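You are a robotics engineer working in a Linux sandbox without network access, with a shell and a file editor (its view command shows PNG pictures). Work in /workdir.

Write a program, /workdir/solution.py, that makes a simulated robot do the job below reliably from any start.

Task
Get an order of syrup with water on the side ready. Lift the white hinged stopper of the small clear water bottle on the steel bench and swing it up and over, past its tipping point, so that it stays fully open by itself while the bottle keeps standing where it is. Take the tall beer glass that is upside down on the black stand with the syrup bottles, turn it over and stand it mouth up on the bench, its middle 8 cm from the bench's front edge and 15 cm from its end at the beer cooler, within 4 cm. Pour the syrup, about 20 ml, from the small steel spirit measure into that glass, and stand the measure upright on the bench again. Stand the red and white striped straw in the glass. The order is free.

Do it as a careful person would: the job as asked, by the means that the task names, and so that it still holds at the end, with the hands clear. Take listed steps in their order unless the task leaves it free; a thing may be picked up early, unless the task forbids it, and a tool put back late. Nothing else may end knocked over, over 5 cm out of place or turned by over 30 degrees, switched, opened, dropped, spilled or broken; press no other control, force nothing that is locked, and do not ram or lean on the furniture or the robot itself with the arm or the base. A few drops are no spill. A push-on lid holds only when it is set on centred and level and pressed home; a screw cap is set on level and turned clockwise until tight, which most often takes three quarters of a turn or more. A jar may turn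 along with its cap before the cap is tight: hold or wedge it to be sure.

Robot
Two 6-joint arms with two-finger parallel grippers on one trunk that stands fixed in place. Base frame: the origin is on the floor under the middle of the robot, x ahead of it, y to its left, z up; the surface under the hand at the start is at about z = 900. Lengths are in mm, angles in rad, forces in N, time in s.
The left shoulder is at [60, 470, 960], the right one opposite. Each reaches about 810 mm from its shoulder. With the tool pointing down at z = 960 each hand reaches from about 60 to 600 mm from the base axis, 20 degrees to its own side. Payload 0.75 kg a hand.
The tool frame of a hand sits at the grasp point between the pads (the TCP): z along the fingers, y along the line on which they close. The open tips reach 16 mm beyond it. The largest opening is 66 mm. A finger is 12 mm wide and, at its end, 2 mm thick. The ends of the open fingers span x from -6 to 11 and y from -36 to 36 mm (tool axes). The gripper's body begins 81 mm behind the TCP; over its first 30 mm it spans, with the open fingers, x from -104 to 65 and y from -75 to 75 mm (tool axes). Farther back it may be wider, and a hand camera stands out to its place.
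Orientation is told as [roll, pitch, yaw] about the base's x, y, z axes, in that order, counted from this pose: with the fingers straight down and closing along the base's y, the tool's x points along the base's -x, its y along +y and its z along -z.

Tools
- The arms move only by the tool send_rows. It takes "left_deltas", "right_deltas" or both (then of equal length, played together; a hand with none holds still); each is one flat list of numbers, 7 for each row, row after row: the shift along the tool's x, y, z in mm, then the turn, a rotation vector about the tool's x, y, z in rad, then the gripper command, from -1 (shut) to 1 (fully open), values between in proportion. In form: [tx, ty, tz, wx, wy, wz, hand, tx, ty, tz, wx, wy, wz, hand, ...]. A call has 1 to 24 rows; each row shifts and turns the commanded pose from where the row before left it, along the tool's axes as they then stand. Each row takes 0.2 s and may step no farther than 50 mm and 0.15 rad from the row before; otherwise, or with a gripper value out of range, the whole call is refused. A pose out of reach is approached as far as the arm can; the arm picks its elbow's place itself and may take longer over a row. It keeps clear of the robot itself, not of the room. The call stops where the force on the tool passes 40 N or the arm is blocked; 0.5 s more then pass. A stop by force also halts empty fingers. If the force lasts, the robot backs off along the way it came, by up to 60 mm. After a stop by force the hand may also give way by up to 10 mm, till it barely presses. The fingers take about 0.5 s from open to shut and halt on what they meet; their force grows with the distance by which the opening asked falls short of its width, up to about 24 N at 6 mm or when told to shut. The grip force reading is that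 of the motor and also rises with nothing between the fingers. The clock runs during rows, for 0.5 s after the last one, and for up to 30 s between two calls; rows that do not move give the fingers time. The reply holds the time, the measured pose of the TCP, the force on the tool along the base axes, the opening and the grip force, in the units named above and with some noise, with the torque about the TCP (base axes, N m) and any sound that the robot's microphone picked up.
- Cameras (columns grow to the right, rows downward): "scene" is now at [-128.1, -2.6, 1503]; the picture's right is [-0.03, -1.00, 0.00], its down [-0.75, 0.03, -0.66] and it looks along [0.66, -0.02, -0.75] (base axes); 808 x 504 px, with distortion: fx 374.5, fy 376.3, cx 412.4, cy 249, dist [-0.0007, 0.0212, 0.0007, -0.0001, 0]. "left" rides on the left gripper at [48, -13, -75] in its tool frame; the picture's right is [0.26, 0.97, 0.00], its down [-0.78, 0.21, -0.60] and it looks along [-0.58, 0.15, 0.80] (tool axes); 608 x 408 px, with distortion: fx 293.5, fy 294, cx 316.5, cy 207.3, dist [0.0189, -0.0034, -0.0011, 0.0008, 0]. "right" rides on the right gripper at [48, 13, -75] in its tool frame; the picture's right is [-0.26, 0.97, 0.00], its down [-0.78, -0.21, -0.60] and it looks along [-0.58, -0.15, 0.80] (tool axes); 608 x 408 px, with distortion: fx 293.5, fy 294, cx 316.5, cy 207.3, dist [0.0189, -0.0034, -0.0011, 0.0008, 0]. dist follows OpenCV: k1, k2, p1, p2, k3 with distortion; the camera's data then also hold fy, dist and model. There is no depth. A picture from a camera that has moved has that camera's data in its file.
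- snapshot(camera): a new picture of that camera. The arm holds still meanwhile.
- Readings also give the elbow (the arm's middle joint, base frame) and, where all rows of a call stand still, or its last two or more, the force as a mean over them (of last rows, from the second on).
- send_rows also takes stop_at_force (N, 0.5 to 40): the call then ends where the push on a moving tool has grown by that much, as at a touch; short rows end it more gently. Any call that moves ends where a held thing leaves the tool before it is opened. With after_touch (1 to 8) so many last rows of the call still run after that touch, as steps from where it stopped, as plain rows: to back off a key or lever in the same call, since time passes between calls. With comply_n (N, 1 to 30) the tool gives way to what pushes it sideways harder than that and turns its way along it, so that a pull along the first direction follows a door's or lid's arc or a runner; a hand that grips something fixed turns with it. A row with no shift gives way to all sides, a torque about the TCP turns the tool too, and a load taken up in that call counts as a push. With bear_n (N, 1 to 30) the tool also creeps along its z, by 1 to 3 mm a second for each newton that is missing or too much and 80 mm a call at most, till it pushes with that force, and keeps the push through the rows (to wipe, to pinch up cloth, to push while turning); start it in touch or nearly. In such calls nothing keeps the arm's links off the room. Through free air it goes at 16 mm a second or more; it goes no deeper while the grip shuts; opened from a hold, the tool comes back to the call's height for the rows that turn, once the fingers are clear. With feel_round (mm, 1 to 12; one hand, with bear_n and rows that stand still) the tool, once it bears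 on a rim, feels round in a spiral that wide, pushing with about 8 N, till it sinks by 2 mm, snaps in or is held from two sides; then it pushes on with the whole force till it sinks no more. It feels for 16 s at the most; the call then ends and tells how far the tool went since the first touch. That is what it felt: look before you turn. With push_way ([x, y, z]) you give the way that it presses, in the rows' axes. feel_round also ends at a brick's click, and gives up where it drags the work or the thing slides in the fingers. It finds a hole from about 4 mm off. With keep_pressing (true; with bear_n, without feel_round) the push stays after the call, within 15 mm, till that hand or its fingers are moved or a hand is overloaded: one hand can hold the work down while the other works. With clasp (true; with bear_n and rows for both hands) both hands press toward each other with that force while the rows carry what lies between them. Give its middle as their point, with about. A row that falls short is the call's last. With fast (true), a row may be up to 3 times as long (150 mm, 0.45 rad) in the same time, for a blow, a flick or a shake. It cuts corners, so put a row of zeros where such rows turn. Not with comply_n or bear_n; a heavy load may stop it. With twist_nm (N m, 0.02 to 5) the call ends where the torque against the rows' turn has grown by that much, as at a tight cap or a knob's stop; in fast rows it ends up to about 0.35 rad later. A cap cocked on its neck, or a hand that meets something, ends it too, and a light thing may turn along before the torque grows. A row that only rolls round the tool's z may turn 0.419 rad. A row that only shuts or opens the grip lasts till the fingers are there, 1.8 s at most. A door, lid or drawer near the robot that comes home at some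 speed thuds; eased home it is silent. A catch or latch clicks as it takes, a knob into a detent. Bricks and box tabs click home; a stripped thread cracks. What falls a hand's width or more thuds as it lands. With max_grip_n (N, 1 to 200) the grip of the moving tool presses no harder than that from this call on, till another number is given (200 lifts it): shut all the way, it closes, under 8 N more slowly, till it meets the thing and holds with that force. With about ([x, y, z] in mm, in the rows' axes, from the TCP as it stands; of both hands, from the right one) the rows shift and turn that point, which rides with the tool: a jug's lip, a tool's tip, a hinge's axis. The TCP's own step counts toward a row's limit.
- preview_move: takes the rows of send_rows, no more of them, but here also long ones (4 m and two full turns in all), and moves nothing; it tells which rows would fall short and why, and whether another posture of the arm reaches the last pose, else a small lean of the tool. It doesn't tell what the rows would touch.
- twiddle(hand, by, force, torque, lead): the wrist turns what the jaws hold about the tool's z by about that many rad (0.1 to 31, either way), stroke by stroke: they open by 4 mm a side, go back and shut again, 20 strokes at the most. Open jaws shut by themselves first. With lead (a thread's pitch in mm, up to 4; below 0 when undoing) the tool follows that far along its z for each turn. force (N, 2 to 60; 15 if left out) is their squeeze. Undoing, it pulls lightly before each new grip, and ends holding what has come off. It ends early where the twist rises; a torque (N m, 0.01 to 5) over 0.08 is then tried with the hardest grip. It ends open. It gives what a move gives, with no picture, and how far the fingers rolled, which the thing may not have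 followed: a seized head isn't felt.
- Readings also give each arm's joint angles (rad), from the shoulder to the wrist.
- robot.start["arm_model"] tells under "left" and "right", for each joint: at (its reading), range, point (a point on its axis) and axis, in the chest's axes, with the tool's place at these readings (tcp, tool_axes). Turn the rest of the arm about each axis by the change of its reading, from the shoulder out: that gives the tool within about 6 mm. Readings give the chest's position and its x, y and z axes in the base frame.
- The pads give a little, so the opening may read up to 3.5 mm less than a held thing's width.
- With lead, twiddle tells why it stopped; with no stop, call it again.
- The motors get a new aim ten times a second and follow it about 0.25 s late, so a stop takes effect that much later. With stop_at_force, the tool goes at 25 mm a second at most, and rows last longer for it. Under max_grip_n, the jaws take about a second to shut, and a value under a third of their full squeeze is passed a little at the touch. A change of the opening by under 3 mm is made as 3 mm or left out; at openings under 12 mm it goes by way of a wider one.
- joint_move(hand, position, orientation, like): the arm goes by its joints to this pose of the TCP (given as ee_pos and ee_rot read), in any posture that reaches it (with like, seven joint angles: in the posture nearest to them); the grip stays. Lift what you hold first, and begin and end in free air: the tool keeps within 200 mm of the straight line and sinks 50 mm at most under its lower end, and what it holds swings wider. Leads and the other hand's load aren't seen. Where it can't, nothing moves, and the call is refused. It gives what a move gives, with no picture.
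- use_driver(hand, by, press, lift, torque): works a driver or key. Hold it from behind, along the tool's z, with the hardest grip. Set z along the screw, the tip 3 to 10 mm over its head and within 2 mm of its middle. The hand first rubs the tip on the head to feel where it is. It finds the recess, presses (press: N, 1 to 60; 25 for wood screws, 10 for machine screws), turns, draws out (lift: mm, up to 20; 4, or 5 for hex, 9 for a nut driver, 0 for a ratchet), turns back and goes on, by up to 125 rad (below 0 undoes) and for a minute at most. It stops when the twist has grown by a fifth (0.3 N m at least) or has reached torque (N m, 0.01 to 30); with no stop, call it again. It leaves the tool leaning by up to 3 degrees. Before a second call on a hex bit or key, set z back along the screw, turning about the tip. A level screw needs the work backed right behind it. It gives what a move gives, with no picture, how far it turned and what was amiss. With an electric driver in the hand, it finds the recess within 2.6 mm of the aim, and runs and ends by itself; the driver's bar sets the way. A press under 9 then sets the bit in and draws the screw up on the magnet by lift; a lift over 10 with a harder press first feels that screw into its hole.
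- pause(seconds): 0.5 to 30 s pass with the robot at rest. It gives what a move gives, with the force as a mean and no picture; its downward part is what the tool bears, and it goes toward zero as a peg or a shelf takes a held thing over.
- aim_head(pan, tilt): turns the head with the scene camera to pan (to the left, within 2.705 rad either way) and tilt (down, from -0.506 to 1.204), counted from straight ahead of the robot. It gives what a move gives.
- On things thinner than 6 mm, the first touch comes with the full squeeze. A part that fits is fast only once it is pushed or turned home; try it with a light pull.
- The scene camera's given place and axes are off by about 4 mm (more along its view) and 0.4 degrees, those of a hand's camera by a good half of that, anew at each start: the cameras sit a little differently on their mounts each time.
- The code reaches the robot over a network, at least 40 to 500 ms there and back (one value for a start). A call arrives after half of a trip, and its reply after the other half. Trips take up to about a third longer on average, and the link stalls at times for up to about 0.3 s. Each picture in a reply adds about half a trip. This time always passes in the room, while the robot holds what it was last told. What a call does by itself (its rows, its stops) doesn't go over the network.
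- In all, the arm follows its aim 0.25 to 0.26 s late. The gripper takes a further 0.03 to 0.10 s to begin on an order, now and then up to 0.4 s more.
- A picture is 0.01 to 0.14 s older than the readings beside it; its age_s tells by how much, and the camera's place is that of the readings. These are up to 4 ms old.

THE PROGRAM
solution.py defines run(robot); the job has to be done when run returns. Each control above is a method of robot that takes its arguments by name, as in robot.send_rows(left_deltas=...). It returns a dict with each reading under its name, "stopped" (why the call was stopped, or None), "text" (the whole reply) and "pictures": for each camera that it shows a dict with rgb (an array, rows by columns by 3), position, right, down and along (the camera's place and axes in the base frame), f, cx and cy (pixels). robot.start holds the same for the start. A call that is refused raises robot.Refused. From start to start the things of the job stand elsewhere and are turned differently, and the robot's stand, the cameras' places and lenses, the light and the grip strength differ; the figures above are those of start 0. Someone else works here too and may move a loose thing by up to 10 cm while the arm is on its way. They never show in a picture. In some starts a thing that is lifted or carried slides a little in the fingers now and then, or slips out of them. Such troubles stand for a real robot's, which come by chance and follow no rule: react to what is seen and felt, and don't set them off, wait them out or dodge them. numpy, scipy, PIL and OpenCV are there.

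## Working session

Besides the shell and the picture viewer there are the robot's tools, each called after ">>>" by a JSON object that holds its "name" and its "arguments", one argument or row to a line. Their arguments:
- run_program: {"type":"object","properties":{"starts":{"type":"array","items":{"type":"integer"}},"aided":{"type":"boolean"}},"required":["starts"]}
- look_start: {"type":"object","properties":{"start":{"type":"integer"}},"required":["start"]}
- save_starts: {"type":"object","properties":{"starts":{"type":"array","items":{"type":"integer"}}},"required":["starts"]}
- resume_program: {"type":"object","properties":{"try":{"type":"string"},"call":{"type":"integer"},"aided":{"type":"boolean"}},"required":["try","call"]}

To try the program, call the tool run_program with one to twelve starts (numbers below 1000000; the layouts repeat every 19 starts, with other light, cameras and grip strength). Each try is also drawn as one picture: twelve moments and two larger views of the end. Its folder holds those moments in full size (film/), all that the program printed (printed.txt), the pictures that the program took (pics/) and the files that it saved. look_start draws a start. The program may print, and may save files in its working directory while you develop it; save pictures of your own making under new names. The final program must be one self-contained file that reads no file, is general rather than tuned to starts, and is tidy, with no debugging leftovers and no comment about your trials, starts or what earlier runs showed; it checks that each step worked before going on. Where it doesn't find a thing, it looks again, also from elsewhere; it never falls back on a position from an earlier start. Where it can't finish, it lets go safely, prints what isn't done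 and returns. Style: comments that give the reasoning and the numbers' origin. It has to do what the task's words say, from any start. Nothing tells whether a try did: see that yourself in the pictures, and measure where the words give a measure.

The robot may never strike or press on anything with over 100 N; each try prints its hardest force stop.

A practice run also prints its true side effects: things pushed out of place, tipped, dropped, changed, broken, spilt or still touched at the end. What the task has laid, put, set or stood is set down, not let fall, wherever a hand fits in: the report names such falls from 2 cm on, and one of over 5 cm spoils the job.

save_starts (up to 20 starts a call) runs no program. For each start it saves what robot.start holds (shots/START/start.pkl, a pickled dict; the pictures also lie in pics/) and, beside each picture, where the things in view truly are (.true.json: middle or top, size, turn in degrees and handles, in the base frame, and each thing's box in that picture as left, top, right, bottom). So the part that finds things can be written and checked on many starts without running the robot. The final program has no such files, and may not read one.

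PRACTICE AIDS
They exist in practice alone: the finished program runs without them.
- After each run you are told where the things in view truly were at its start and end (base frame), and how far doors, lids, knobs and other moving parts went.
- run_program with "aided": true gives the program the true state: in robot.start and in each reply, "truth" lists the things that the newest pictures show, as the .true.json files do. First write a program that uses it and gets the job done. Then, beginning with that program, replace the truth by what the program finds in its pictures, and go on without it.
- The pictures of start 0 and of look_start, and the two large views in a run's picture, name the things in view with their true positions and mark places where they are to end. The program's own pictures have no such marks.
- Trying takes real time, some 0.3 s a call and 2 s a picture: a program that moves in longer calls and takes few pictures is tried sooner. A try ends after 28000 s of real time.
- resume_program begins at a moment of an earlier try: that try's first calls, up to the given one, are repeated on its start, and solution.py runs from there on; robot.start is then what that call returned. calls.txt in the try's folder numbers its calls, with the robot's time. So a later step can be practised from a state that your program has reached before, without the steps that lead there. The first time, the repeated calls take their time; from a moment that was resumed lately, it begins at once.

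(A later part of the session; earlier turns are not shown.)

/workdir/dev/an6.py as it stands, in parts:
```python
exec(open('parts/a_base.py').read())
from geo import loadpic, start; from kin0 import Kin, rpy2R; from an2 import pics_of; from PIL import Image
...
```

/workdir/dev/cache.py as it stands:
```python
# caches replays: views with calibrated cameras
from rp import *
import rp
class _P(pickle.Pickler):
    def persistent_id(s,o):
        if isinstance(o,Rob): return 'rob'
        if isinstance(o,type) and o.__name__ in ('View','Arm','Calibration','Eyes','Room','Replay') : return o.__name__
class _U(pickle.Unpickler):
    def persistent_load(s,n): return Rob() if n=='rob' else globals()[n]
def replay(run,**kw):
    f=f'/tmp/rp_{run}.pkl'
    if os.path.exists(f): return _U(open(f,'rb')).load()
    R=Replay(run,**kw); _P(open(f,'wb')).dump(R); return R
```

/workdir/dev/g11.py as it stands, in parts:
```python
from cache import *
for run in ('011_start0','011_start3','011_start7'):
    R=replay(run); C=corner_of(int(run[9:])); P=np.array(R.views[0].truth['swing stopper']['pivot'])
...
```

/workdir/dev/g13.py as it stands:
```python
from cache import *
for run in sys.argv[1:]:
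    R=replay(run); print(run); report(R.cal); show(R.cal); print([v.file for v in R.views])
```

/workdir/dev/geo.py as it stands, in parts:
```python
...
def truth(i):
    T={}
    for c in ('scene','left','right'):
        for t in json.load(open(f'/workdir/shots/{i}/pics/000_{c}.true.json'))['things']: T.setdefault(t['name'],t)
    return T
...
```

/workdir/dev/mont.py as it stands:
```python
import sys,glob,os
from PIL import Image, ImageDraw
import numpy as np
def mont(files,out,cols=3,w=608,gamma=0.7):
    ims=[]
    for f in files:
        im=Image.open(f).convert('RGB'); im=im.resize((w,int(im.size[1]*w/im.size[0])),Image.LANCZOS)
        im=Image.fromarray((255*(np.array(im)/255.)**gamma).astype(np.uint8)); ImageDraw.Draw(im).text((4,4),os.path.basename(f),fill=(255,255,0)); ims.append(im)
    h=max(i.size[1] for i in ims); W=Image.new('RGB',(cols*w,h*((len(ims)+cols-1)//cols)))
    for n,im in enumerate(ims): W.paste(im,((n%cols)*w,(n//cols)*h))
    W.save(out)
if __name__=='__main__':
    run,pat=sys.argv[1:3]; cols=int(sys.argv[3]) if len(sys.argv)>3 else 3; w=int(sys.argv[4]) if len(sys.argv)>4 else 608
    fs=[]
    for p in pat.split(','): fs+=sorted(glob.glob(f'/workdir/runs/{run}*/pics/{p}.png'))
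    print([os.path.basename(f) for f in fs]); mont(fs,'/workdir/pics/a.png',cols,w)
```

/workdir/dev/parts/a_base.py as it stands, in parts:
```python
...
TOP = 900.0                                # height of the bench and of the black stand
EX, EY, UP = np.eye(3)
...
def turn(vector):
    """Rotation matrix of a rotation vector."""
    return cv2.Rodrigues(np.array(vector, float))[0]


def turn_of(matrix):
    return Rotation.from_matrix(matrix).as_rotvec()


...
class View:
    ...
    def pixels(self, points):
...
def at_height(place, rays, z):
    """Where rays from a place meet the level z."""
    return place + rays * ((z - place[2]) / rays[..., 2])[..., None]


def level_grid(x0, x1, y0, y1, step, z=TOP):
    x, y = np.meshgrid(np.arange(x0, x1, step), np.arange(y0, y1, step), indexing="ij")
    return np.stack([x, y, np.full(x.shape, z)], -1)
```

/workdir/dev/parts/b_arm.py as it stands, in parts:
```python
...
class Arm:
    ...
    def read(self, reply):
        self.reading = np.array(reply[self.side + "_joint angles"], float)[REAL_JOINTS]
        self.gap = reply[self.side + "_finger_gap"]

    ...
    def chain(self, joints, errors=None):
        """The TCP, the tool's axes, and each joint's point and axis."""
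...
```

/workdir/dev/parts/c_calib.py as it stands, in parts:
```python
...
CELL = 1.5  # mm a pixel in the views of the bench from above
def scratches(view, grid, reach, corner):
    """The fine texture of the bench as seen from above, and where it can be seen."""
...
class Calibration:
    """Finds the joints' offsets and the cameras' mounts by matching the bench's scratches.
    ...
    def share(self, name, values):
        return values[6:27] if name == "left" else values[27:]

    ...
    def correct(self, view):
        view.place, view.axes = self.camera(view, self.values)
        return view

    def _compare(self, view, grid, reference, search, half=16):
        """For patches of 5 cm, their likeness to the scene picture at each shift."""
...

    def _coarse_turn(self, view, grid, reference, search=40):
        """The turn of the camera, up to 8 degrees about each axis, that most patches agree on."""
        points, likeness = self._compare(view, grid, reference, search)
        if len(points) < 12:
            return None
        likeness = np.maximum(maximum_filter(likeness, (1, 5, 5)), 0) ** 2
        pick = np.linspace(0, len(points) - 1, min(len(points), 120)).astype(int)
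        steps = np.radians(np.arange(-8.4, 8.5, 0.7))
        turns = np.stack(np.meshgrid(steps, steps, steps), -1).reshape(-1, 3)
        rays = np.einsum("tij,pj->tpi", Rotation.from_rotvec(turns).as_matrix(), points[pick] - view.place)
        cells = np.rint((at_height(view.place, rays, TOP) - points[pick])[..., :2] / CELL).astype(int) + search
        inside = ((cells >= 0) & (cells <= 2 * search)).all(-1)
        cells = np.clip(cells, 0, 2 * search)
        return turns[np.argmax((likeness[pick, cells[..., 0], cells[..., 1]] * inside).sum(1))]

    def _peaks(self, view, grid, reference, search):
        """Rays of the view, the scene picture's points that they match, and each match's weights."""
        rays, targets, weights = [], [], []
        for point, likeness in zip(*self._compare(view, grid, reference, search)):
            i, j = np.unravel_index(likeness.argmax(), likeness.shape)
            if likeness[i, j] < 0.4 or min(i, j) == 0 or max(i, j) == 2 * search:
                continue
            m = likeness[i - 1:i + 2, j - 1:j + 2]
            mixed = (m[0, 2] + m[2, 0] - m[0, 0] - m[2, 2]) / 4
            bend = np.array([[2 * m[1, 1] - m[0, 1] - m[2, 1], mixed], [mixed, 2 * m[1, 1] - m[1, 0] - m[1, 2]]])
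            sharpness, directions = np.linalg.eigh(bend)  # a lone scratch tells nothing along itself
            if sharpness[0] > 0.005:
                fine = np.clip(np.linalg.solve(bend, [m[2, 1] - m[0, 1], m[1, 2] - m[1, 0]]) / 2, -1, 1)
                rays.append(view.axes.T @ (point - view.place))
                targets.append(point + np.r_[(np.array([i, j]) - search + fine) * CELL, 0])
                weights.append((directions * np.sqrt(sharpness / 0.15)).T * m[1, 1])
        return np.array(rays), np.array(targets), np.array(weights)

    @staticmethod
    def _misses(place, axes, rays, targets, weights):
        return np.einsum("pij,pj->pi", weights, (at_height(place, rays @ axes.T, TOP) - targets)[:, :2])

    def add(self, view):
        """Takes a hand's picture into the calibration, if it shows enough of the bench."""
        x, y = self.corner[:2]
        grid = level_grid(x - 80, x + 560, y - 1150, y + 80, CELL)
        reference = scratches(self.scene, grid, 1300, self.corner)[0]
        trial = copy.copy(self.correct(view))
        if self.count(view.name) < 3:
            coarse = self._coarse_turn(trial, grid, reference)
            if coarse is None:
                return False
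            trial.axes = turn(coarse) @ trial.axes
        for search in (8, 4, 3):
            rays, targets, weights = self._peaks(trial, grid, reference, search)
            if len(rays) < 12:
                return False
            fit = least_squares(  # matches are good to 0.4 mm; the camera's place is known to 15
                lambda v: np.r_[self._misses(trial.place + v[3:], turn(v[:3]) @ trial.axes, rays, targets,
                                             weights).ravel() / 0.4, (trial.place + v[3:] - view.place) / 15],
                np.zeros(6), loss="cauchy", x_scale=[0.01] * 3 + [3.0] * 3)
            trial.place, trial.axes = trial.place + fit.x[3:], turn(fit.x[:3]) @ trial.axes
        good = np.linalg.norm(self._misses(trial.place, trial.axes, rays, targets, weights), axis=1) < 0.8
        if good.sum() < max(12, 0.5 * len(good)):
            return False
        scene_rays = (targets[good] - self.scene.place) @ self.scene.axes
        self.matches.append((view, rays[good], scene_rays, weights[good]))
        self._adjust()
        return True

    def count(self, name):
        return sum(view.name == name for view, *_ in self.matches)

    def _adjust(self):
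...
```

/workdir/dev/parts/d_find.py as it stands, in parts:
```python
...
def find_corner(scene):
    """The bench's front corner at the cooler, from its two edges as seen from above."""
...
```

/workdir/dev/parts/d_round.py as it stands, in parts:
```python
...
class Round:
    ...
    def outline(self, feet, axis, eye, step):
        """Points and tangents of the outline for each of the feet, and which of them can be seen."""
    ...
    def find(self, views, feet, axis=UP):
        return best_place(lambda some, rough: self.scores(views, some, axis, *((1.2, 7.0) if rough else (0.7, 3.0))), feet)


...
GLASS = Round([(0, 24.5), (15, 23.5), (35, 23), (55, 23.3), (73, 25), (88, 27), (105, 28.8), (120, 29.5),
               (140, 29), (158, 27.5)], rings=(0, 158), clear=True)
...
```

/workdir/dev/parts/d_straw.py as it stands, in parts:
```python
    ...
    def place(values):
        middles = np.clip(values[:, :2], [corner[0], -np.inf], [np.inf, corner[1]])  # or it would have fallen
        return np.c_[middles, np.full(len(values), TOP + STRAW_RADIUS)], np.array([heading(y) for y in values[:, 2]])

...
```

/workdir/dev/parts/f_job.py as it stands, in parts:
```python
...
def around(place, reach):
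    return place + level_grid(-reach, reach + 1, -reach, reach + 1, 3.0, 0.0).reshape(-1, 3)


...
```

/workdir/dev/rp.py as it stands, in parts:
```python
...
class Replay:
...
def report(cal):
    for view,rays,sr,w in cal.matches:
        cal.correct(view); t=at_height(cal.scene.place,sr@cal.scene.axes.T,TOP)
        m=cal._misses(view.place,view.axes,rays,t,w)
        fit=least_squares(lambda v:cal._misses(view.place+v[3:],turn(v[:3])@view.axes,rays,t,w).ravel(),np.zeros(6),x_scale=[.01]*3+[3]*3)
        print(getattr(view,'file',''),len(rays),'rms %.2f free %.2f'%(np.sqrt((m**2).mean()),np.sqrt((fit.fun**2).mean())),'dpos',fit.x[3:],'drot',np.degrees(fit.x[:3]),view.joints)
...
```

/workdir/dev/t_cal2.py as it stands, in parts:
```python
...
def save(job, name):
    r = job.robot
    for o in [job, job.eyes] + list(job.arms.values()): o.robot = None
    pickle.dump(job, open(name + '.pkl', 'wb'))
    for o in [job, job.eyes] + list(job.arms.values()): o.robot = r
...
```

View /workdir/pics/a.png

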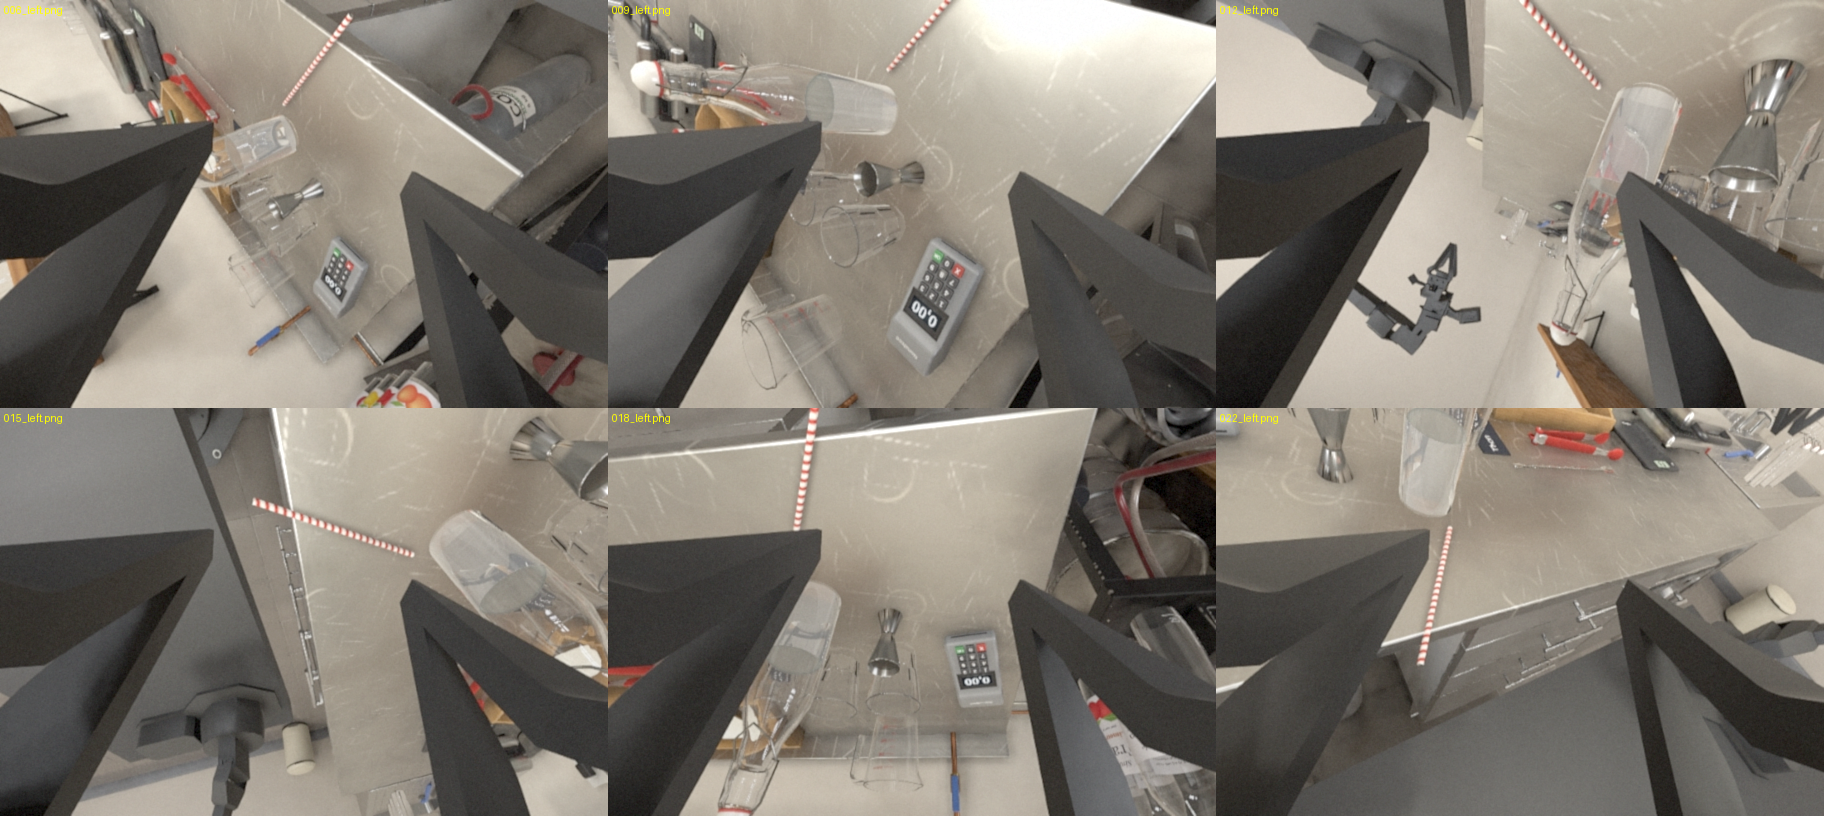

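```bash
cd /workdir/dev; python3 g13.py 011_start0 | cut -c1-160; cat > h1.py <<'E'
from cache import *
G=replay('011_start0'); R=replay('016_start0')
cal=R.cal; good=G.cal.values.copy()
cal.values=good; cal.correct(cal.scene)
for n,a in cal.arms.items(): a.errors=cal.share(n,good)[:15].copy()
report(cal)
x,y=cal.corner[:2]
grid = level_grid(x - 80, x + 560, y - 1150, y + 80, CELL)
ref=scratches(cal.scene, grid, 1300, cal.corner)[0]
for v in R.views[1:12]:
    cal.correct(v); r,t,w=cal._peaks(v,grid,ref,8)
    m=np.linalg.norm(cal._misses(v.place,v.axes,r,t,w),axis=1)
    print(v.file,len(cal._compare(v,grid,ref,8)[0]),len(r),(m<1).sum(), np.degrees(turn_of(v.axes@v.told_axes.T)), v.place-v.told_place)
E
python3 h1.py | cut -c1-170
```

```text
011_start0
005_left.png 97 rms 0.41 free 0.23 dpos [-1.26  0.58  0.07] drot [-0.02 -0.07 -0.06] [ 1.07 -0.81  2.29  0.15  0.79  1.1 ]
008_left.png 125 rms 0.29 free 0.25 dpos [-0.06  0.15 -0.63] drot [-0.03 -0.03  0.  ] [0.3  0.05 1.42 0.9  1.56 0.47]
011_left.png 55 rms 0.23 free 0.20 dpos [-0.14  0.03 -0.04] drot [-0.02 -0.05  0.01] [ 0.52  0.05  1.62  0.92  1.25 -1.13]
014_left.png 96 rms 0.29 free 0.24 dpos [-0.04  0.17  0.44] drot [0.02 0.07 0.08] [ 1.12  0.09  1.29 -0.01  1.54 -0.77]
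017_left.png 96 rms 0.26 free 0.23 dpos [ 0.44 -0.91  0.84] drot [0.15 0.1  0.01] [ 1.14  0.08  1.25 -0.08  1.71  0.81]
021_left.png 223 rms 0.29 free 0.26 dpos [0.54 0.57 0.34] drot [ 0.01  0.02 -0.08] [ 1.62 -0.2   2.01 -1.24  0.93 -1.27]
025_right.png 99 rms 0.19 free 0.18 dpos [ 0.15  0.09 -0.55] drot [ 0.04 -0.03  0.03] [-1.04 -0.66  2.44  1.03  1.6   2.08]
029_right.png 86 rms 0.22 free 0.22 dpos [-0.32  0.09 -0.18] drot [ 0.01 -0.03 -0.02] [-0.12  0.    1.67  1.24  1.78  0.1 ]
032_right.png 122 rms 0.20 free 0.20 dpos [ 0.04 -0.1  -0.09] drot [ 0.02 -0.01 -0.02] [ 0.62 -0.19  1.66  0.05  1.57  0.14]
035_right.png 212 rms 0.26 free 0.25 dpos [0.28 0.38 0.32] drot [-0.01  0.05 -0.04] [ 1.38 -0.23  1.78 -0.63  1.68  1.7 ]
039_right.png 69 rms 0.20 free 0.20 dpos [ 0.35 -0.26 -0.04] drot [0.03 0.04 0.04] [ 1.48 -0.58  2.3  -0.73  0.87 -0.14]
[-3.29 -0.83 -2.86  0.49  0.37 -0.14]
[ 1.45  0.53 -0.37 -3.33 -1.03 -1.23 -0.45 -2.7   0.09  0.15 -0.11 -0.56 -0.6   0.86 -3.31  2.24 -2.58  2.67 -0.19 -0.12 -0.11]
[ 0.59 -0.08 -0.31 -3.58  1.38 -1.73  0.46  2.24 -0.1  -0.48  0.2  -0.23  0.54 -0.42 -0.76 -0.92 -0.84  5.75  0.07 -0.03 -0.02]
['002_scene.png', '005_left.png', '008_left.png', '011_left.png', '014_left.png', '017_left.png', '021_left.png', '025_right.png', '029_right.png', '032_right.p
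006_left.png 19 rms 3.09 free 0.27 dpos [15.08  2.72  7.22] drot [-1.47  3.87  0.89] [ 1.06 -0.8   2.29  0.18  0.79  1.08]
009_left.png 109 rms 0.33 free 0.26 dpos [ 0.04  0.31 -0.18] drot [-0.   -0.01 -0.01] [0.32 0.03 1.44 0.84 1.54 0.45]
012_left.png 49 rms 0.31 free 0.21 dpos [-2.39  1.    1.25] drot [ 0.1  -0.25  0.27] [ 0.52  0.06  1.66  0.91  1.22 -1.15]
015_left.png 12 rms 4.67 free 0.24 dpos [ -6.29  11.42 -39.37] drot [-4.56  0.23  1.15] [ 1.13  0.09  1.31 -0.04  1.52 -0.79]
018_left.png 17 rms 6.72 free 0.30 dpos [29.93 16.83  7.14] drot [-3.4   5.78  0.06] [ 1.16  0.1   1.24 -0.12  1.7   0.81]
028_right.png 110 rms 0.35 free 0.16 dpos [ 0.39  0.18 -0.74] drot [0.03 0.02 0.06] [-1.03 -0.65  2.44  1.02  1.6   2.09]
032_right.png 86 rms 0.21 free 0.18 dpos [0.11 0.11 0.03] drot [-0.02  0.   -0.02] [-0.12 -0.    1.68  1.25  1.78  0.09]
035_right.png 133 rms 0.35 free 0.22 dpos [0.29 0.26 0.43] drot [-0.04 -0.   -0.05] [ 0.63 -0.2   1.67  0.05  1.57  0.14]
038_right.png 202 rms 0.27 free 0.22 dpos [0.29 0.59 0.23] drot [-0.04  0.04 -0.07] [ 1.38 -0.22  1.77 -0.63  1.67  1.72]
042_right.png 64 rms 0.35 free 0.20 dpos [ 0.   -0.1   0.01] drot [ 0.04 -0.01  0.02] [ 1.49 -0.57  2.31 -0.73  0.87 -0.13]
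006_left.png 417 151 106 [ 0.67 -4.75 -1.62] [ 0.53 -6.5  -4.4 ]
009_left.png 404 149 123 [ 2.72 -3.14 -0.98] [ -2.95  -9.53 -10.53]
012_left.png 181 57 46 [ 2.24 -3.53 -1.94] [ 2.   -8.37 -7.62]
015_left.png 294 131 107 [ 0.28 -3.71 -2.19] [ 3.24 -9.26 -0.82]
018_left.png 264 120 93 [ 0.24 -3.84 -2.05] [-0.64 -4.59 -5.19]
022_left.png 464 268 231 [ 0.37 -3.47 -3.57] [-11.28 -15.86   7.85]
028_right.png 186 106 100 [-2.78  2.17  3.37] [-0.96 14.97 -8.37]
032_right.png 366 113 87 [-3.57 -0.84  2.88] [ -2.95   8.92 -11.27]
035_right.png 288 144 127 [-4.15 -1.09  1.96] [ 5.2  -3.14 -6.32]
038_right.png 375 245 214 [-2.91 -2.74  1.03] [ 9.22 -4.02 -1.43]
042_right.png 145 86 68 [-2.5  -4.32  1.34] [9.56 6.92 3.36]
```

```bash
cd /workdir/dev; cat > h2.py <<'E'
from cache import *
R=Replay('016_start0',calibrate=False)
sc=R.views[0]
cal=Calibration(R.arms,sc,find_corner(sc)); self=cal
x,y=cal.corner[:2]
grid = level_grid(x - 80, x + 560, y - 1150, y + 80, CELL)
reference=scratches(cal.scene, grid, 1300, cal.corner)[0]
for view in R.views[1:12]:
    t0=time.time()
    trial=copy.copy(cal.correct(view))
    co=cal._coarse_turn(trial,grid,reference); print(view.file,np.degrees(co),time.time()-t0)
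    trial.axes = turn(co) @ trial.axes
    for search in (8,8,8, 4, 3):
        rays, targets, weights = self._peaks(trial, grid, reference, search)
        fit = least_squares(
                lambda v: np.r_[self._misses(trial.place + v[3:], turn(v[:3]) @ trial.axes, rays, targets,
                                             weights).ravel() / 0.4, (trial.place + v[3:] - view.place) / 15],
                np.zeros(6), loss="cauchy", x_scale=[0.01] * 3 + [3.0] * 3)
        trial.place, trial.axes = trial.place + fit.x[3:], turn(fit.x[:3]) @ trial.axes
        good = np.linalg.norm(self._misses(trial.place, trial.axes, rays, targets, weights), axis=1) < 0.8
        print('   ',search,len(rays),good.sum(),np.degrees(turn_of(trial.axes@view.axes.T)),trial.place-view.place)
E
python3 h2.py | cut -c1-170
```

```text
006_left.png [-0.7 -1.4 -0.7] 0.3777031898498535
    8 106 16 [-0.9  -0.89 -0.92] [11.55 -5.37 -2.41]
    8 102 20 [-0.95 -0.59 -0.82] [11.48 -4.49 -0.03]
    8 107 18 [-0.99 -0.64 -0.88] [11.76 -4.4  -0.7 ]
    4 57 18 [-0.87 -0.36 -0.85] [11.38 -3.66  2.55]
    3 32 19 [-0.73 -0.37 -0.76] [11.1  -4.62  2.92]
009_left.png [ 2.1 -0.7 -1.4] 0.3324573040008545
    8 93 70 [ 3.02 -2.66 -1.12] [ -9.65 -11.96 -13.06]
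    8 140 105 [ 2.73 -2.64 -1.17] [ -9.05 -10.73 -14.56]
    8 135 111 [ 2.73 -2.63 -1.18] [ -8.95 -10.73 -14.55]
    4 132 109 [ 2.74 -2.65 -1.15] [ -9.17 -10.78 -14.45]
    3 122 112 [ 2.74 -2.67 -1.14] [ -9.34 -10.77 -14.38]
012_left.png [ 2.8 -2.8 -2.8] 0.37614941596984863
    8 69 49 [ 2.34 -3.6  -1.61] [-9.68 -8.77 -9.2 ]
    8 65 49 [ 2.3  -3.53 -1.69] [-8.78 -9.18 -9.78]
    8 65 49 [ 2.29 -3.52 -1.71] [-8.59 -9.25 -9.9 ]
    4 40 40 [ 2.34 -3.53 -1.68] [-8.93 -9.19 -9.42]
    3 43 43 [ 2.32 -3.53 -1.69] [-8.84 -9.22 -9.54]
015_left.png [ 0.  -2.8 -2.8] 0.30658817291259766
    8 104 86 [ 0.34 -3.15 -2.23] [-1.96 -9.3  -2.93]
    8 108 87 [ 0.33 -3.15 -2.23] [-1.85 -9.37 -3.07]
    8 108 87 [ 0.34 -3.16 -2.22] [-1.91 -9.41 -3.03]
    4 98 77 [ 0.33 -3.1  -2.25] [-1.56 -9.28 -2.88]
    3 99 80 [ 0.34 -3.12 -2.25] [-1.63 -9.33 -2.86]
018_left.png [-1.4 -2.1 -0.7] 0.2864670753479004
    8 129 73 [ 0.27 -2.75 -1.88] [-2.99 -5.02 -3.28]
    8 120 85 [ 0.48 -3.21 -1.96] [-4.91 -5.87 -5.46]
    8 114 85 [ 0.5  -3.27 -1.97] [-5.15 -5.91 -5.71]
    4 94 82 [ 0.51 -3.4  -1.99] [-5.67 -5.91 -6.39]
    3 92 85 [ 0.5  -3.42 -2.01] [-5.71 -5.83 -6.55]
022_left.png [-0.7 -2.8 -5.6] 0.4527888298034668
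    8 227 184 [ 0.45 -3.   -3.74] [-14.84 -14.85   6.73]
    8 272 214 [ 0.46 -3.   -3.69] [-15.2  -15.02   6.85]
    8 271 213 [ 0.46 -3.01 -3.69] [-15.31 -15.04   6.88]
    4 234 195 [ 0.48 -3.03 -3.69] [-15.55 -15.02   6.95]
    3 232 198 [ 0.48 -3.04 -3.69] [-15.6  -15.06   6.94]
028_right.png [0.  6.3 3.5] 0.28250932693481445
    8 45 28 [-1.86  2.69  3.75] [ -5.24  22.76 -16.47]
    8 96 94 [-2.51  2.08  3.57] [ -8.23  25.33 -15.17]
    8 101 96 [-2.55  2.07  3.56] [ -8.33  25.5  -15.03]
    4 94 92 [-2.56  2.08  3.55] [ -8.42  25.49 -14.86]
    3 92 90 [-2.56  2.07  3.54] [ -8.48  25.53 -14.93]
032_right.png [-2.8  0.   4.2] 0.42700672149658203
    8 46 20 [-4.96  0.88  4.26] [ 1.77 20.45 -5.4 ]
    8 100 70 [-3.24 -1.05  2.75] [-14.3   15.59 -19.15]
    8 112 84 [-3.21 -0.98  2.78] [-13.67  15.45 -19.46]
    4 100 75 [-3.21 -0.99  2.76] [-13.86  15.59 -19.63]
    3 83 73 [-3.21 -0.97  2.75] [-13.76  15.58 -19.6 ]
035_right.png [-3.5  0.7  2.1] 0.2837681770324707
    8 130 119 [-3.81 -0.7   2.19] [-1.3   0.86 -9.2 ]
    8 130 117 [-3.82 -0.79  2.23] [-1.72  0.82 -9.65]
    8 129 118 [-3.82 -0.79  2.24] [-1.7   0.79 -9.63]
    4 129 121 [-3.79 -0.76  2.26] [-1.64  0.64 -9.47]
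    3 133 123 [-3.78 -0.75  2.25] [-1.56  0.62 -9.45]
038_right.png [-2.8 -2.1  1.4] 0.297027587890625
    8 222 190 [-2.74 -2.32  1.08] [ 3.26  0.02 -2.58]
    8 222 191 [-2.75 -2.31  1.07] [ 3.4   0.03 -2.57]
    8 222 191 [-2.75 -2.31  1.07] [ 3.4   0.03 -2.58]
    4 208 184 [-2.74 -2.32  1.09] [ 3.25 -0.1  -2.6 ]
    3 203 185 [-2.74 -2.34  1.1 ] [ 3.12 -0.14 -2.7 ]
042_right.png [-2.1 -4.9  2.1] 0.3315725326538086
    8 71 58 [-2.21 -4.31  1.48] [ 4.62 12.63 -1.71]
    8 77 62 [-2.2  -4.27  1.54] [ 5.09 12.19 -1.5 ]
    8 77 62 [-2.2  -4.27  1.54] [ 5.12 12.21 -1.51]
    4 66 57 [-2.21 -4.26  1.53] [ 5.08 12.23 -1.39]
    3 61 57 [-2.2  -4.28  1.51] [ 5.04 12.52 -1.63]
```

```bash
cd /workdir/dev; python3 - <<'E'
p='parts/c_calib.py'; s=open(p).read()
a=s.index('    def _coarse_turn('); b=s.index('    def _peaks(')
s=s[:a]+'''    def _guesses(self, view, grid, reference, search=40):
        """Turns of the hand to try: none, then those up to 8 degrees that most patches agree on.

        They are about the wrist, since its joints have the largest offsets.
        """
        yield view.place, view.axes
        points, likeness = self._compare(view, grid, reference, search)
        if len(points) < 12:
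            return
        likeness = np.maximum(maximum_filter(likeness, (1, 5, 5)), 0) ** 2
        pick = np.linspace(0, len(points) - 1, min(len(points), 120)).astype(int)
        steps = np.radians(np.arange(-8.4, 8.5, 0.7))
        turns = np.stack(np.meshgrid(steps, steps, steps), -1).reshape(-1, 3)
        spins = Rotation.from_rotvec(turns).as_matrix()
        wrist = self.arms[view.name].chain(view.joints)[2][4]
        places = wrist + spins @ (view.place - wrist)
        rays = np.einsum("tij,pj->tpi", spins, points[pick] - view.place)
        shifts = at_height(places[:, None], rays, TOP) - points[pick]
        cells = np.rint(shifts[..., :2] / CELL).astype(int) + search
        inside = ((cells >= 0) & (cells <= 2 * search)).all(-1)
        cells = np.clip(cells, 0, 2 * search)
        votes = (likeness[pick, cells[..., 0], cells[..., 1]] * inside).sum(1)
        for _ in range(8):
            best = votes.argmax()
            yield places[best], spins[best] @ view.axes
            votes[np.median(np.linalg.norm(shifts - shifts[best], axis=-1), axis=1) < 9] = 0

'''+s[b:]
s=s.replace('''        rays, targets, weights = [], [], []
        for point, likeness in zip(*self._compare(view, grid, reference, search)):''','''        rays, targets, weights = [], [], []
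        patches = list(zip(*self._compare(view, grid, reference, search)))
        for point, likeness in patches:''').replace('''        return np.array(rays), np.array(targets), np.array(weights)
''','''        return np.array(rays), np.array(targets), np.array(weights), len(patches)
''')
a=s.index('    def add(self'); b=s.index('    def count(')
s=s[:a]+'''    def _match(self, view, guess, grid, reference):
        """The matches that agree on one pose of the camera, starting from a guess; None if too few do."""
        trial = copy.copy(view)
        trial.place, trial.axes = guess
        for search in (8, 8, 6, 3):
            rays, targets, weights, patches = self._peaks(trial, grid, reference, search)
            if len(rays) < 12:
                return None
            fit = least_squares(  # matches are good to 0.4 mm; the camera's place is known to 15
                lambda v: np.r_[self._misses(trial.place + v[3:], turn(v[:3]) @ trial.axes, rays, targets,
                                             weights).ravel() / 0.4, (trial.place + v[3:] - view.place) / 15],
                np.zeros(6), loss="cauchy", x_scale=[0.01] * 3 + [3.0] * 3, max_nfev=30)
            trial.place, trial.axes = trial.place + fit.x[3:], turn(fit.x[:3]) @ trial.axes
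        good = np.linalg.norm(self._misses(trial.place, trial.axes, rays, targets, weights), axis=1) < 0.8
        print('      match', view.name, good.sum(), len(good), patches)
        # At the right pose a quarter of all patches agree; a wrong one may still fit a twentieth.
        if good.sum() < max(20, 0.11 * patches, 0.6 * len(good)):
            return None
        return view, rays[good], (targets[good] - self.scene.place) @ self.scene.axes, weights[good]

    def add(self, view):
        """Takes a hand's picture into the calibration, if it shows enough of the bench."""
        x, y = self.corner[:2]
        grid = level_grid(x - 80, x + 560, y - 1150, y + 80, CELL)
        reference = scratches(self.scene, grid, 1300, self.corner)[0]
        for guess in self._guesses(self.correct(view), grid, reference):
            match = self._match(view, guess, grid, reference)
            if match:
                self.matches.append(match)
                self._adjust()
                return True
        return False

'''+s[b:]
open(p,'w').write(s)
p='parts/a_base.py'; s=open(p).read()
s=s.replace("((z - place[2]) / rays[..., 2])","((z - place[..., 2]) / rays[..., 2])")
open(p,'w').write(s)
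E
rm /tmp/rp_*.pkl; (time python3 g13.py 016_start0) 2>&1 | cut -c1-150
```

```text
      match left 14 21 368
      match left 99 113 409
      match left 114 121 411
      match left 51 51 187
      match left 90 114 233
      match left 94 102 288
      match left 224 253 468
      match right 101 102 188
      match right 81 97 360
      match right 126 137 310
      match right 195 215 377
      match right 63 66 133
016_start0
006_left.png 99 rms 0.42 free 0.26 dpos [-1.03  0.39  0.04] drot [-0.02 -0.05 -0.05] [ 1.06 -0.8   2.29  0.18  0.79  1.08]
009_left.png 114 rms 0.28 free 0.24 dpos [-0.09  0.16 -0.59] drot [-0.03 -0.03 -0.01] [0.32 0.03 1.44 0.84 1.54 0.45]
012_left.png 51 rms 0.27 free 0.19 dpos [-2.28  0.62  0.29] drot [-0.02 -0.26  0.26] [ 0.52  0.06  1.66  0.91  1.22 -1.15]
015_left.png 90 rms 0.25 free 0.22 dpos [ 0.34  0.23 -0.02] drot [-0.02  0.1   0.03] [ 1.13  0.09  1.31 -0.04  1.52 -0.79]
018_left.png 94 rms 0.24 free 0.20 dpos [ 0.06 -0.55  0.26] drot [ 0.07 -0.    0.03] [ 1.16  0.1   1.24 -0.12  1.7   0.81]
022_left.png 224 rms 0.31 free 0.28 dpos [0.71 0.58 0.6 ] drot [ 0.02  0.06 -0.07] [ 1.68 -0.15  1.98 -1.31  0.98 -1.26]
028_right.png 101 rms 0.20 free 0.19 dpos [ 0.46  0.06 -0.6 ] drot [0.05 0.   0.06] [-1.03 -0.65  2.44  1.02  1.6   2.09]
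032_right.png 81 rms 0.19 free 0.18 dpos [-0.1   0.14 -0.19] drot [ 0.01  0.   -0.02] [-0.12 -0.    1.68  1.25  1.78  0.09]
035_right.png 126 rms 0.23 free 0.22 dpos [ 0.23 -0.02 -0.12] drot [-0. -0. -0.] [ 0.63 -0.2   1.67  0.05  1.57  0.14]
038_right.png 195 rms 0.23 free 0.22 dpos [0.12 0.41 0.21] drot [-0.01  0.03 -0.04] [ 1.38 -0.22  1.77 -0.63  1.67  1.72]
042_right.png 63 rms 0.21 free 0.21 dpos [-0.19  0.1  -0.13] drot [ 0.   -0.02 -0.02] [ 1.49 -0.57  2.31 -0.73  0.87 -0.13]
[-2.06 -0.47 -3.15  0.5   0.29 -0.13]
[ 1.47  0.46 -0.44 -3.33 -1.04 -1.2  -0.4  -2.89  1.    0.09 -0.15 -0.17 -0.32  2.01 -2.72  2.33 -2.56  2.66 -0.16 -0.12 -0.12]
[ 0.55 -0.13 -0.23 -3.59  1.37 -1.76  0.43  2.6  -0.46 -0.47  0.21 -0.38  0.5  -0.29 -2.29 -0.91 -0.72  5.5   0.07 -0.03 -0.02]
['002_scene.png', '006_left.png', '009_left.png', '012_left.png', '015_left.png', '018_left.png', '022_left.png', '028_right.png', '032_right.png', '0

real	0m13.527s
user	0m17.017s
sys	0m0.389s
```

```bash
cd /workdir/dev; for s in 3 11; do ls ../runs/016_start$s/pics | grep png | tail -14 | tr '\n' ' '; echo; tail -22 ../runs/016_start$s/printed.txt | cut -c1-330; done
```

```text
073_scene.png 074_left.png 075_right.png 082_left.png 086_left.png 094_left.png 099_left.png 101_left.png 106_left.png 107_scene.png 109_left.png 110_scene.png 120_left.png 121_scene.png 
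   neck 44.0
   opening (np.float64(130.0), np.float64(0.4759626486435282)) [(np.float64(132.0), np.float64(0.785464733298183)), (np.float64(113.0), np.float64(0.011972993343601187)), (np.float64(127.0), np.float64(0.1372339155872518))]
   travel right 1 need 30
{'name': 'swing stopper', 'centre': [471.0, 27.0, 1088.0], 'handles': [[460.0, 28.0, 1082.0]], 'moves': 'turns', 'axis': [-0.02, -1.0, 0.0], 'pivot': [498.0, 27.0, 1109.0], 'now': 125.0, 'shut_open': [0.0, 125.0]}
saved at call 60
   travel left 1 need 26
   first look [-0.1 -1.2  0. ] 0.4991171711820383
   plan take the glass merit 7.1
   travel left 3 need 30
   second look [3.3 4.1 0. ] 0.47393248709430846 (array([ 608.1,  509.8, 1058. ]), np.float64(0.5911347698188165)) [ 0.45  0.34  2.18 -2.04  1.34  2.6 ]
   at grasp [-0.15 -2.6  -2.46]
   gap 46.8 46.8 {'name': 'tall beer glass', 'centre': [500.0, 439.0, 996.0], 'size': [59.0, 59.0, 158.0], 'yaw': 75.0, 'tilt': 180, 'foot_top_z': [917.0, 1075.0]}
saved at call 80
   travel left 1 need 17
   travel left 1 need 30
   travel left 1 need 16
   held 45.9 {'name': 'tall beer glass', 'centre': [393.0, 188.0, 1027.0], 'size': [59.0, 59.0, 158.0], 'yaw': -37.0, 'tilt': 1, 'foot_top_z': [948.0, 1106.0]}
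   touch 4.0 2.18 [-0.45 -0.92 -1.82] [-1.2, 3.1, 6.7]
   touch 8.0 6.31 [ 0.27 -1.45 -1.69] [-1.1, -1.1, 6.9]
   down 45.9 {'name': 'tall beer glass', 'centre': [391.0, 185.0, 979.0], 'size': [59.0, 59.0, 158.0], 'yaw': -38.0, 'tilt': 1, 'foot_top_z': [900.0, 1059.0]}
   placed [-0.7 -1.5  0. ] 0.3024998826778494 [(array([397.7, 181.1, 900. ]), np.float64(0.3221762682137489)), (array([398.7, 185.2, 900. ]), np.float64(0.3580391695006317))] {'name': 'tall beer glass', 'centre': [390.0, 186.0, 979.0], 'size': [59.0, 59.0, 158.0], 'yaw': -38.0, 'tilt': 0, 'foot_top_z': [900.0, 1058.0]}
saved at call 98
079_scene.png 080_left.png 081_right.png 089_left.png 094_left.png 100_left.png 105_left.png 107_left.png 112_left.png 113_scene.png 115_left.png 116_scene.png 128_left.png 129_scene.png 
   travel right 1 need 20
{'name': 'swing stopper', 'centre': [528.0, -15.0, 1088.0], 'handles': [[517.0, -15.0, 1082.0]], 'moves': 'turns', 'axis': [-0.04, -1.0, 0.0], 'pivot': [555.0, -16.0, 1109.0], 'now': 125.0, 'shut_open': [0.0, 125.0]}
saved at call 64
   travel left 3 need 24
   first look [1.5 0.7 0. ] 0.5596755208525223
   plan take the glass merit 4.7
   travel left 3 need 30
   second look [1.1 1.1 0. ] 0.5199002877560326 (array([ 653.8,  470.5, 1058. ]), np.float64(0.532782096066478)) [ 0.52  0.52  1.85 -1.88  1.38  2.41]
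   at grasp [-1.2  -2.54 -3.23]
   gap 46.8 46.8 {'name': 'tall beer glass', 'centre': [555.0, 386.0, 996.0], 'size': [59.0, 59.0, 158.0], 'yaw': 75.0, 'tilt': 179, 'foot_top_z': [917.0, 1076.0]}
saved at call 84
   travel left 1 need 16
   travel left 1 need 30
   travel left 1 need 16
   held 44.1 {'name': 'tall beer glass', 'centre': [440.0, 139.0, 1034.0], 'size': [59.0, 59.0, 158.0], 'yaw': -31.0, 'tilt': 2, 'foot_top_z': [953.0, 1114.0]}
   touch 4.0 -0.07 [-0.95  0.15 -4.07] [-0.9, 2.9, 4.2]
   touch 8.0 -1.41 [-0.52 -0.47 -9.41] [-6.1, 10.7, 2.4]
   touch 12.0 1.06 [ -0.19  -1.06 -10.94] [-5.7, 10.4, 3.8]
   touch 16.0 4.61 [  1.26  -2.22 -11.39] [0.0, -3.0, 6.5]
   down 44.1 {'name': 'tall beer glass', 'centre': [441.0, 140.0, 980.0], 'size': [59.0, 59.0, 158.0], 'yaw': -31.0, 'tilt': 2, 'foot_top_z': [899.0, 1060.0]}
   placed [-0.8  0.4  0. ] 0.2778247232298819 [(array([441.8, 140.8, 900. ]), np.float64(0.36305426572358823)), (array([496.7, 153.1, 900. ]), np.float64(0.22967240282869825))] {'name': 'tall beer glass', 'centre': [440.0, 140.0, 979.0], 'size': [59.0, 59.0, 158.0], 'yaw': -30.0, 'tilt': 0, 'foot_top_z': [900.0, 1058.0]}
saved at call 104
```

```bash
cd /workdir/dev; python3 mont.py 016_start3 '08[3-9]_left,09*_left,1*_left' 3 608
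```

```text
['086_left.png', '094_left.png', '099_left.png', '101_left.png', '106_left.png', '109_left.png', '120_left.png']
```

View /workdir/pics/a.png

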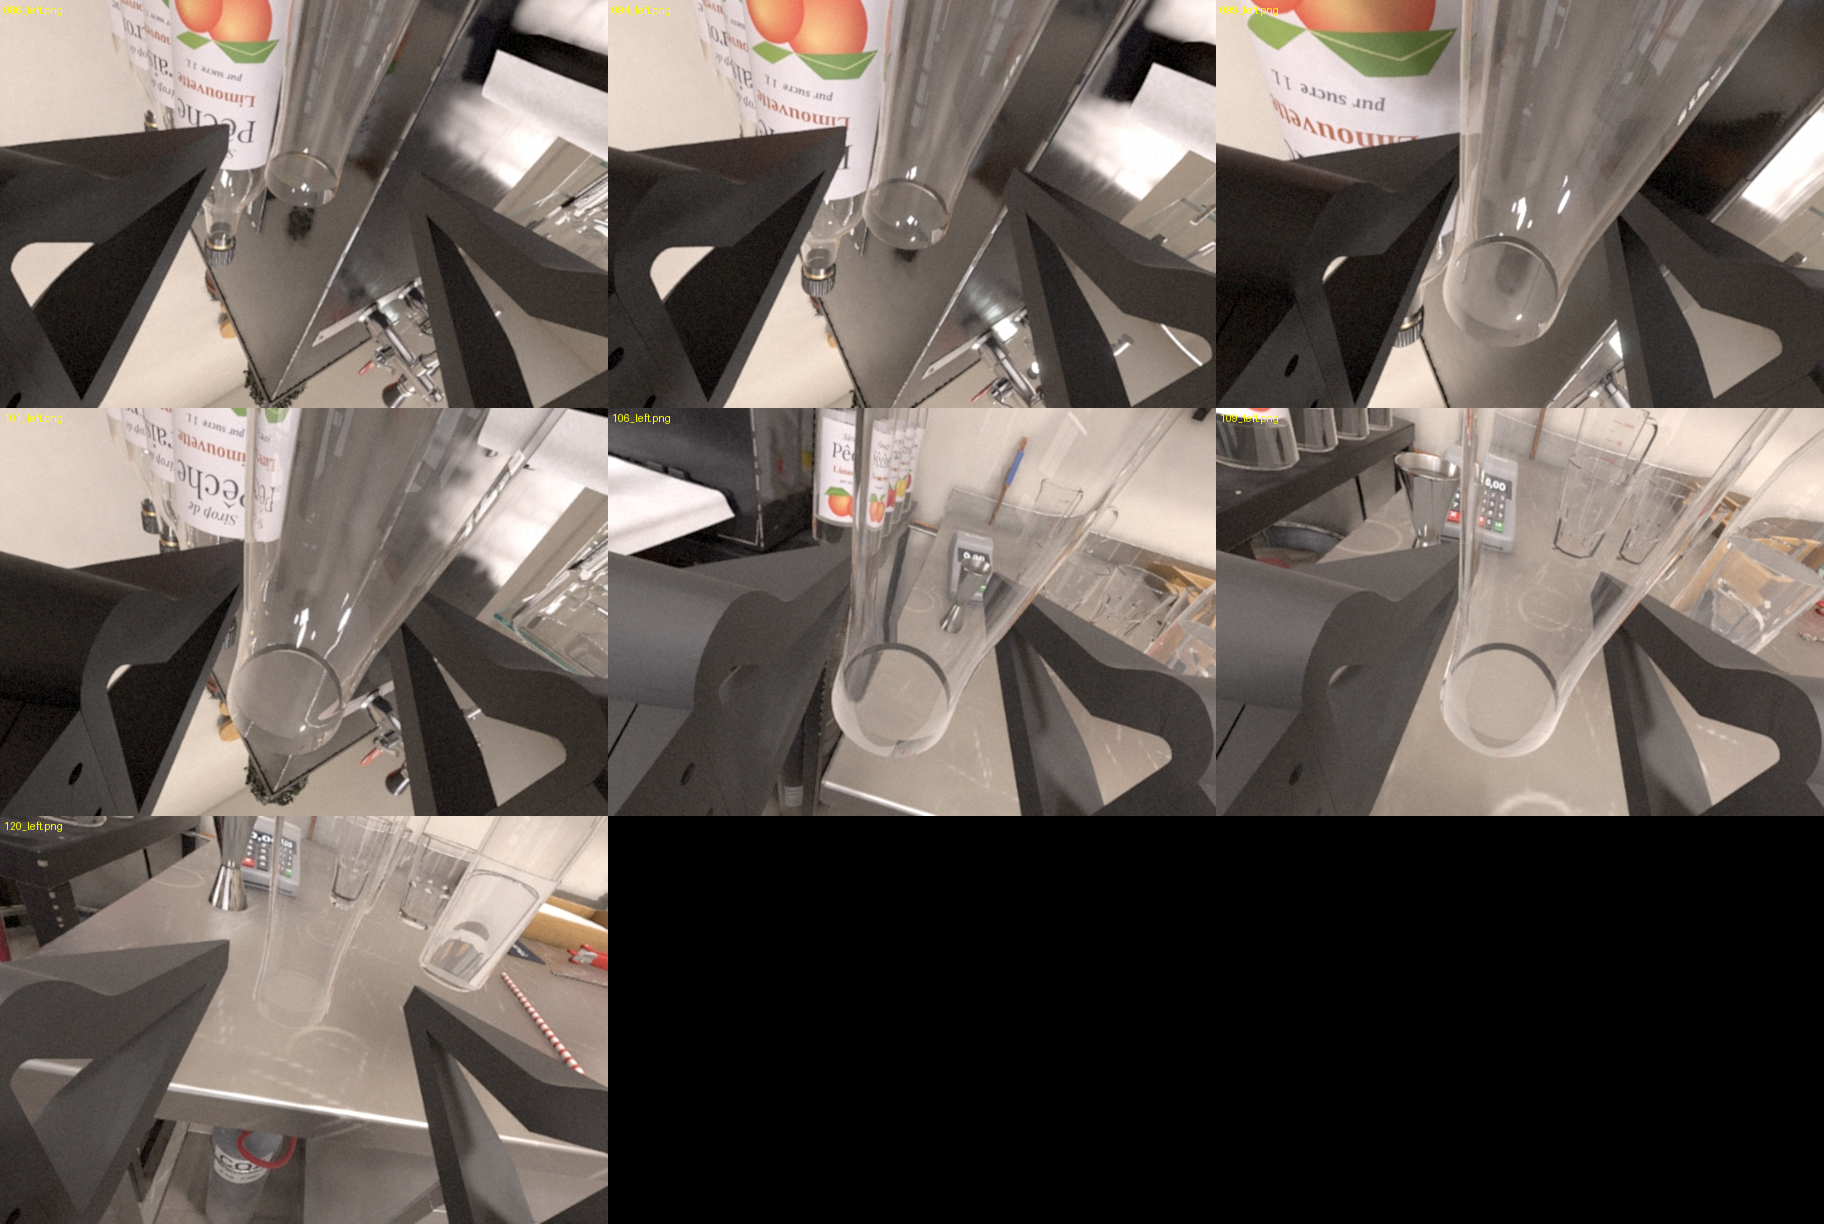

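```bash
cd /workdir/dev; cat > ov.py <<'E'
from cache import *
def overlay(v,shape,foot,axis,box=None,s=2,gamma=0.8,stretch=False):
    pts,tan,shown=shape.outline(foot[None],axis,v.place,3.0)
    uv=v.pixels(pts[0][shown[0]])
    if box is None:
        lo=np.clip(uv.min(0)-25,0,None).astype(int); hi=np.minimum(uv.max(0)+25,v.grey.shape[::-1]).astype(int); box=(*lo,*hi)
    x0,y0,x1,y1=box
    im=cv2.resize(v.rgb[y0:y1,x0:x1],None,fx=s,fy=s,interpolation=cv2.INTER_CUBIC).astype(float)
    if stretch:
        lo,hi=np.percentile(im,[5,97]); im=np.clip((im-lo)/(hi-lo),0,1)*255
    im=(255*(im/255.)**gamma).astype(np.uint8)
    for u in uv: cv2.circle(im,tuple(np.rint((u-[x0,y0]+.5)*s-.5).astype(int).tolist()),1,(0,255,0),-1)
    cv2.putText(im,getattr(v,'file',''),(4,12),0,.4,(255,255,0),1)
    return im
def side(ims,out='/workdir/pics/a.png',maxw=1900):
    rows=[[]]; w=0
    for im in ims:
        if w+im.shape[1]>maxw and rows[-1]: rows.append([]); w=0
        rows[-1].append(im); w+=im.shape[1]
    H=sum(max(i.shape[0] for i in r) for r in rows); W=max(sum(i.shape[1] for i in r) for r in rows)
    o=np.zeros((H,W,3),np.uint8); y=0
    for r in rows:
        x=0
        for i in r: o[y:y+i.shape[0],x:x+i.shape[1]]=i; x+=i.shape[1]
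        y+=max(i.shape[0] for i in r)
    Image.fromarray(o).save(out)
def byfile(R,n): return [v for v in R.views if v.file.startswith(n)][0]
E
cat > h3.py <<'E'
from ov import *
R=replay('016_start3'); C=find_corner(R.views[0])
V=[byfile(R,n) for n in('002','082','086','094')]
st=C+level_grid(235, 400, 85, 230, 3.0, GLASS.height).reshape(-1, 3)
b,s=GLASS.find(V[:2],st,-UP); print(b,s,R.views[0].truth['tall beer glass'])
for v in V: print(v.file,GLASS.find([v],around(b,30),-UP),v.place)
ims=[overlay(v,GLASS,b,-UP,s=s) for v,s in zip(V,(5,2.5,2.5,2.5))]
v=byfile(R,'120'); g=np.array([398.,185,900]); ims.append(overlay(v,GLASS,g,UP,s=3,stretch=True))
v=byfile(R,'121'); ims.append(overlay(v,GLASS,g,UP,s=6,stretch=True))
side(ims)
E
python3 h3.py | grep -v match
```

```text
[ 594.2  493.7 1058. ] 0.5727746932090665 {'name': 'tall beer glass', 'centre': [588.0, 501.0, 979.0], 'size': [59.0, 59.0, 158.0], 'yaw': 75.0, 'tilt': 180, 'foot_top_z': [900.0, 1058.0]}
002_scene.png (array([ 593.8,  494.4, 1058. ]), np.float64(0.5729915966680014)) [-123.53    5.03 1510.3 ]
082_left.png (array([ 593.8,  492.9, 1058. ]), np.float64(0.5019297210700671)) [ 490.49  347.49 1087.98]
086_left.png (array([ 608.4,  509.8, 1058. ]), np.float64(0.5910690618924368)) [469.28 386.84 936.47]
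094_left.png (array([ 604.7,  507.6, 1058. ]), np.float64(0.591740277849461)) [500.07 409.79 939.26]
```

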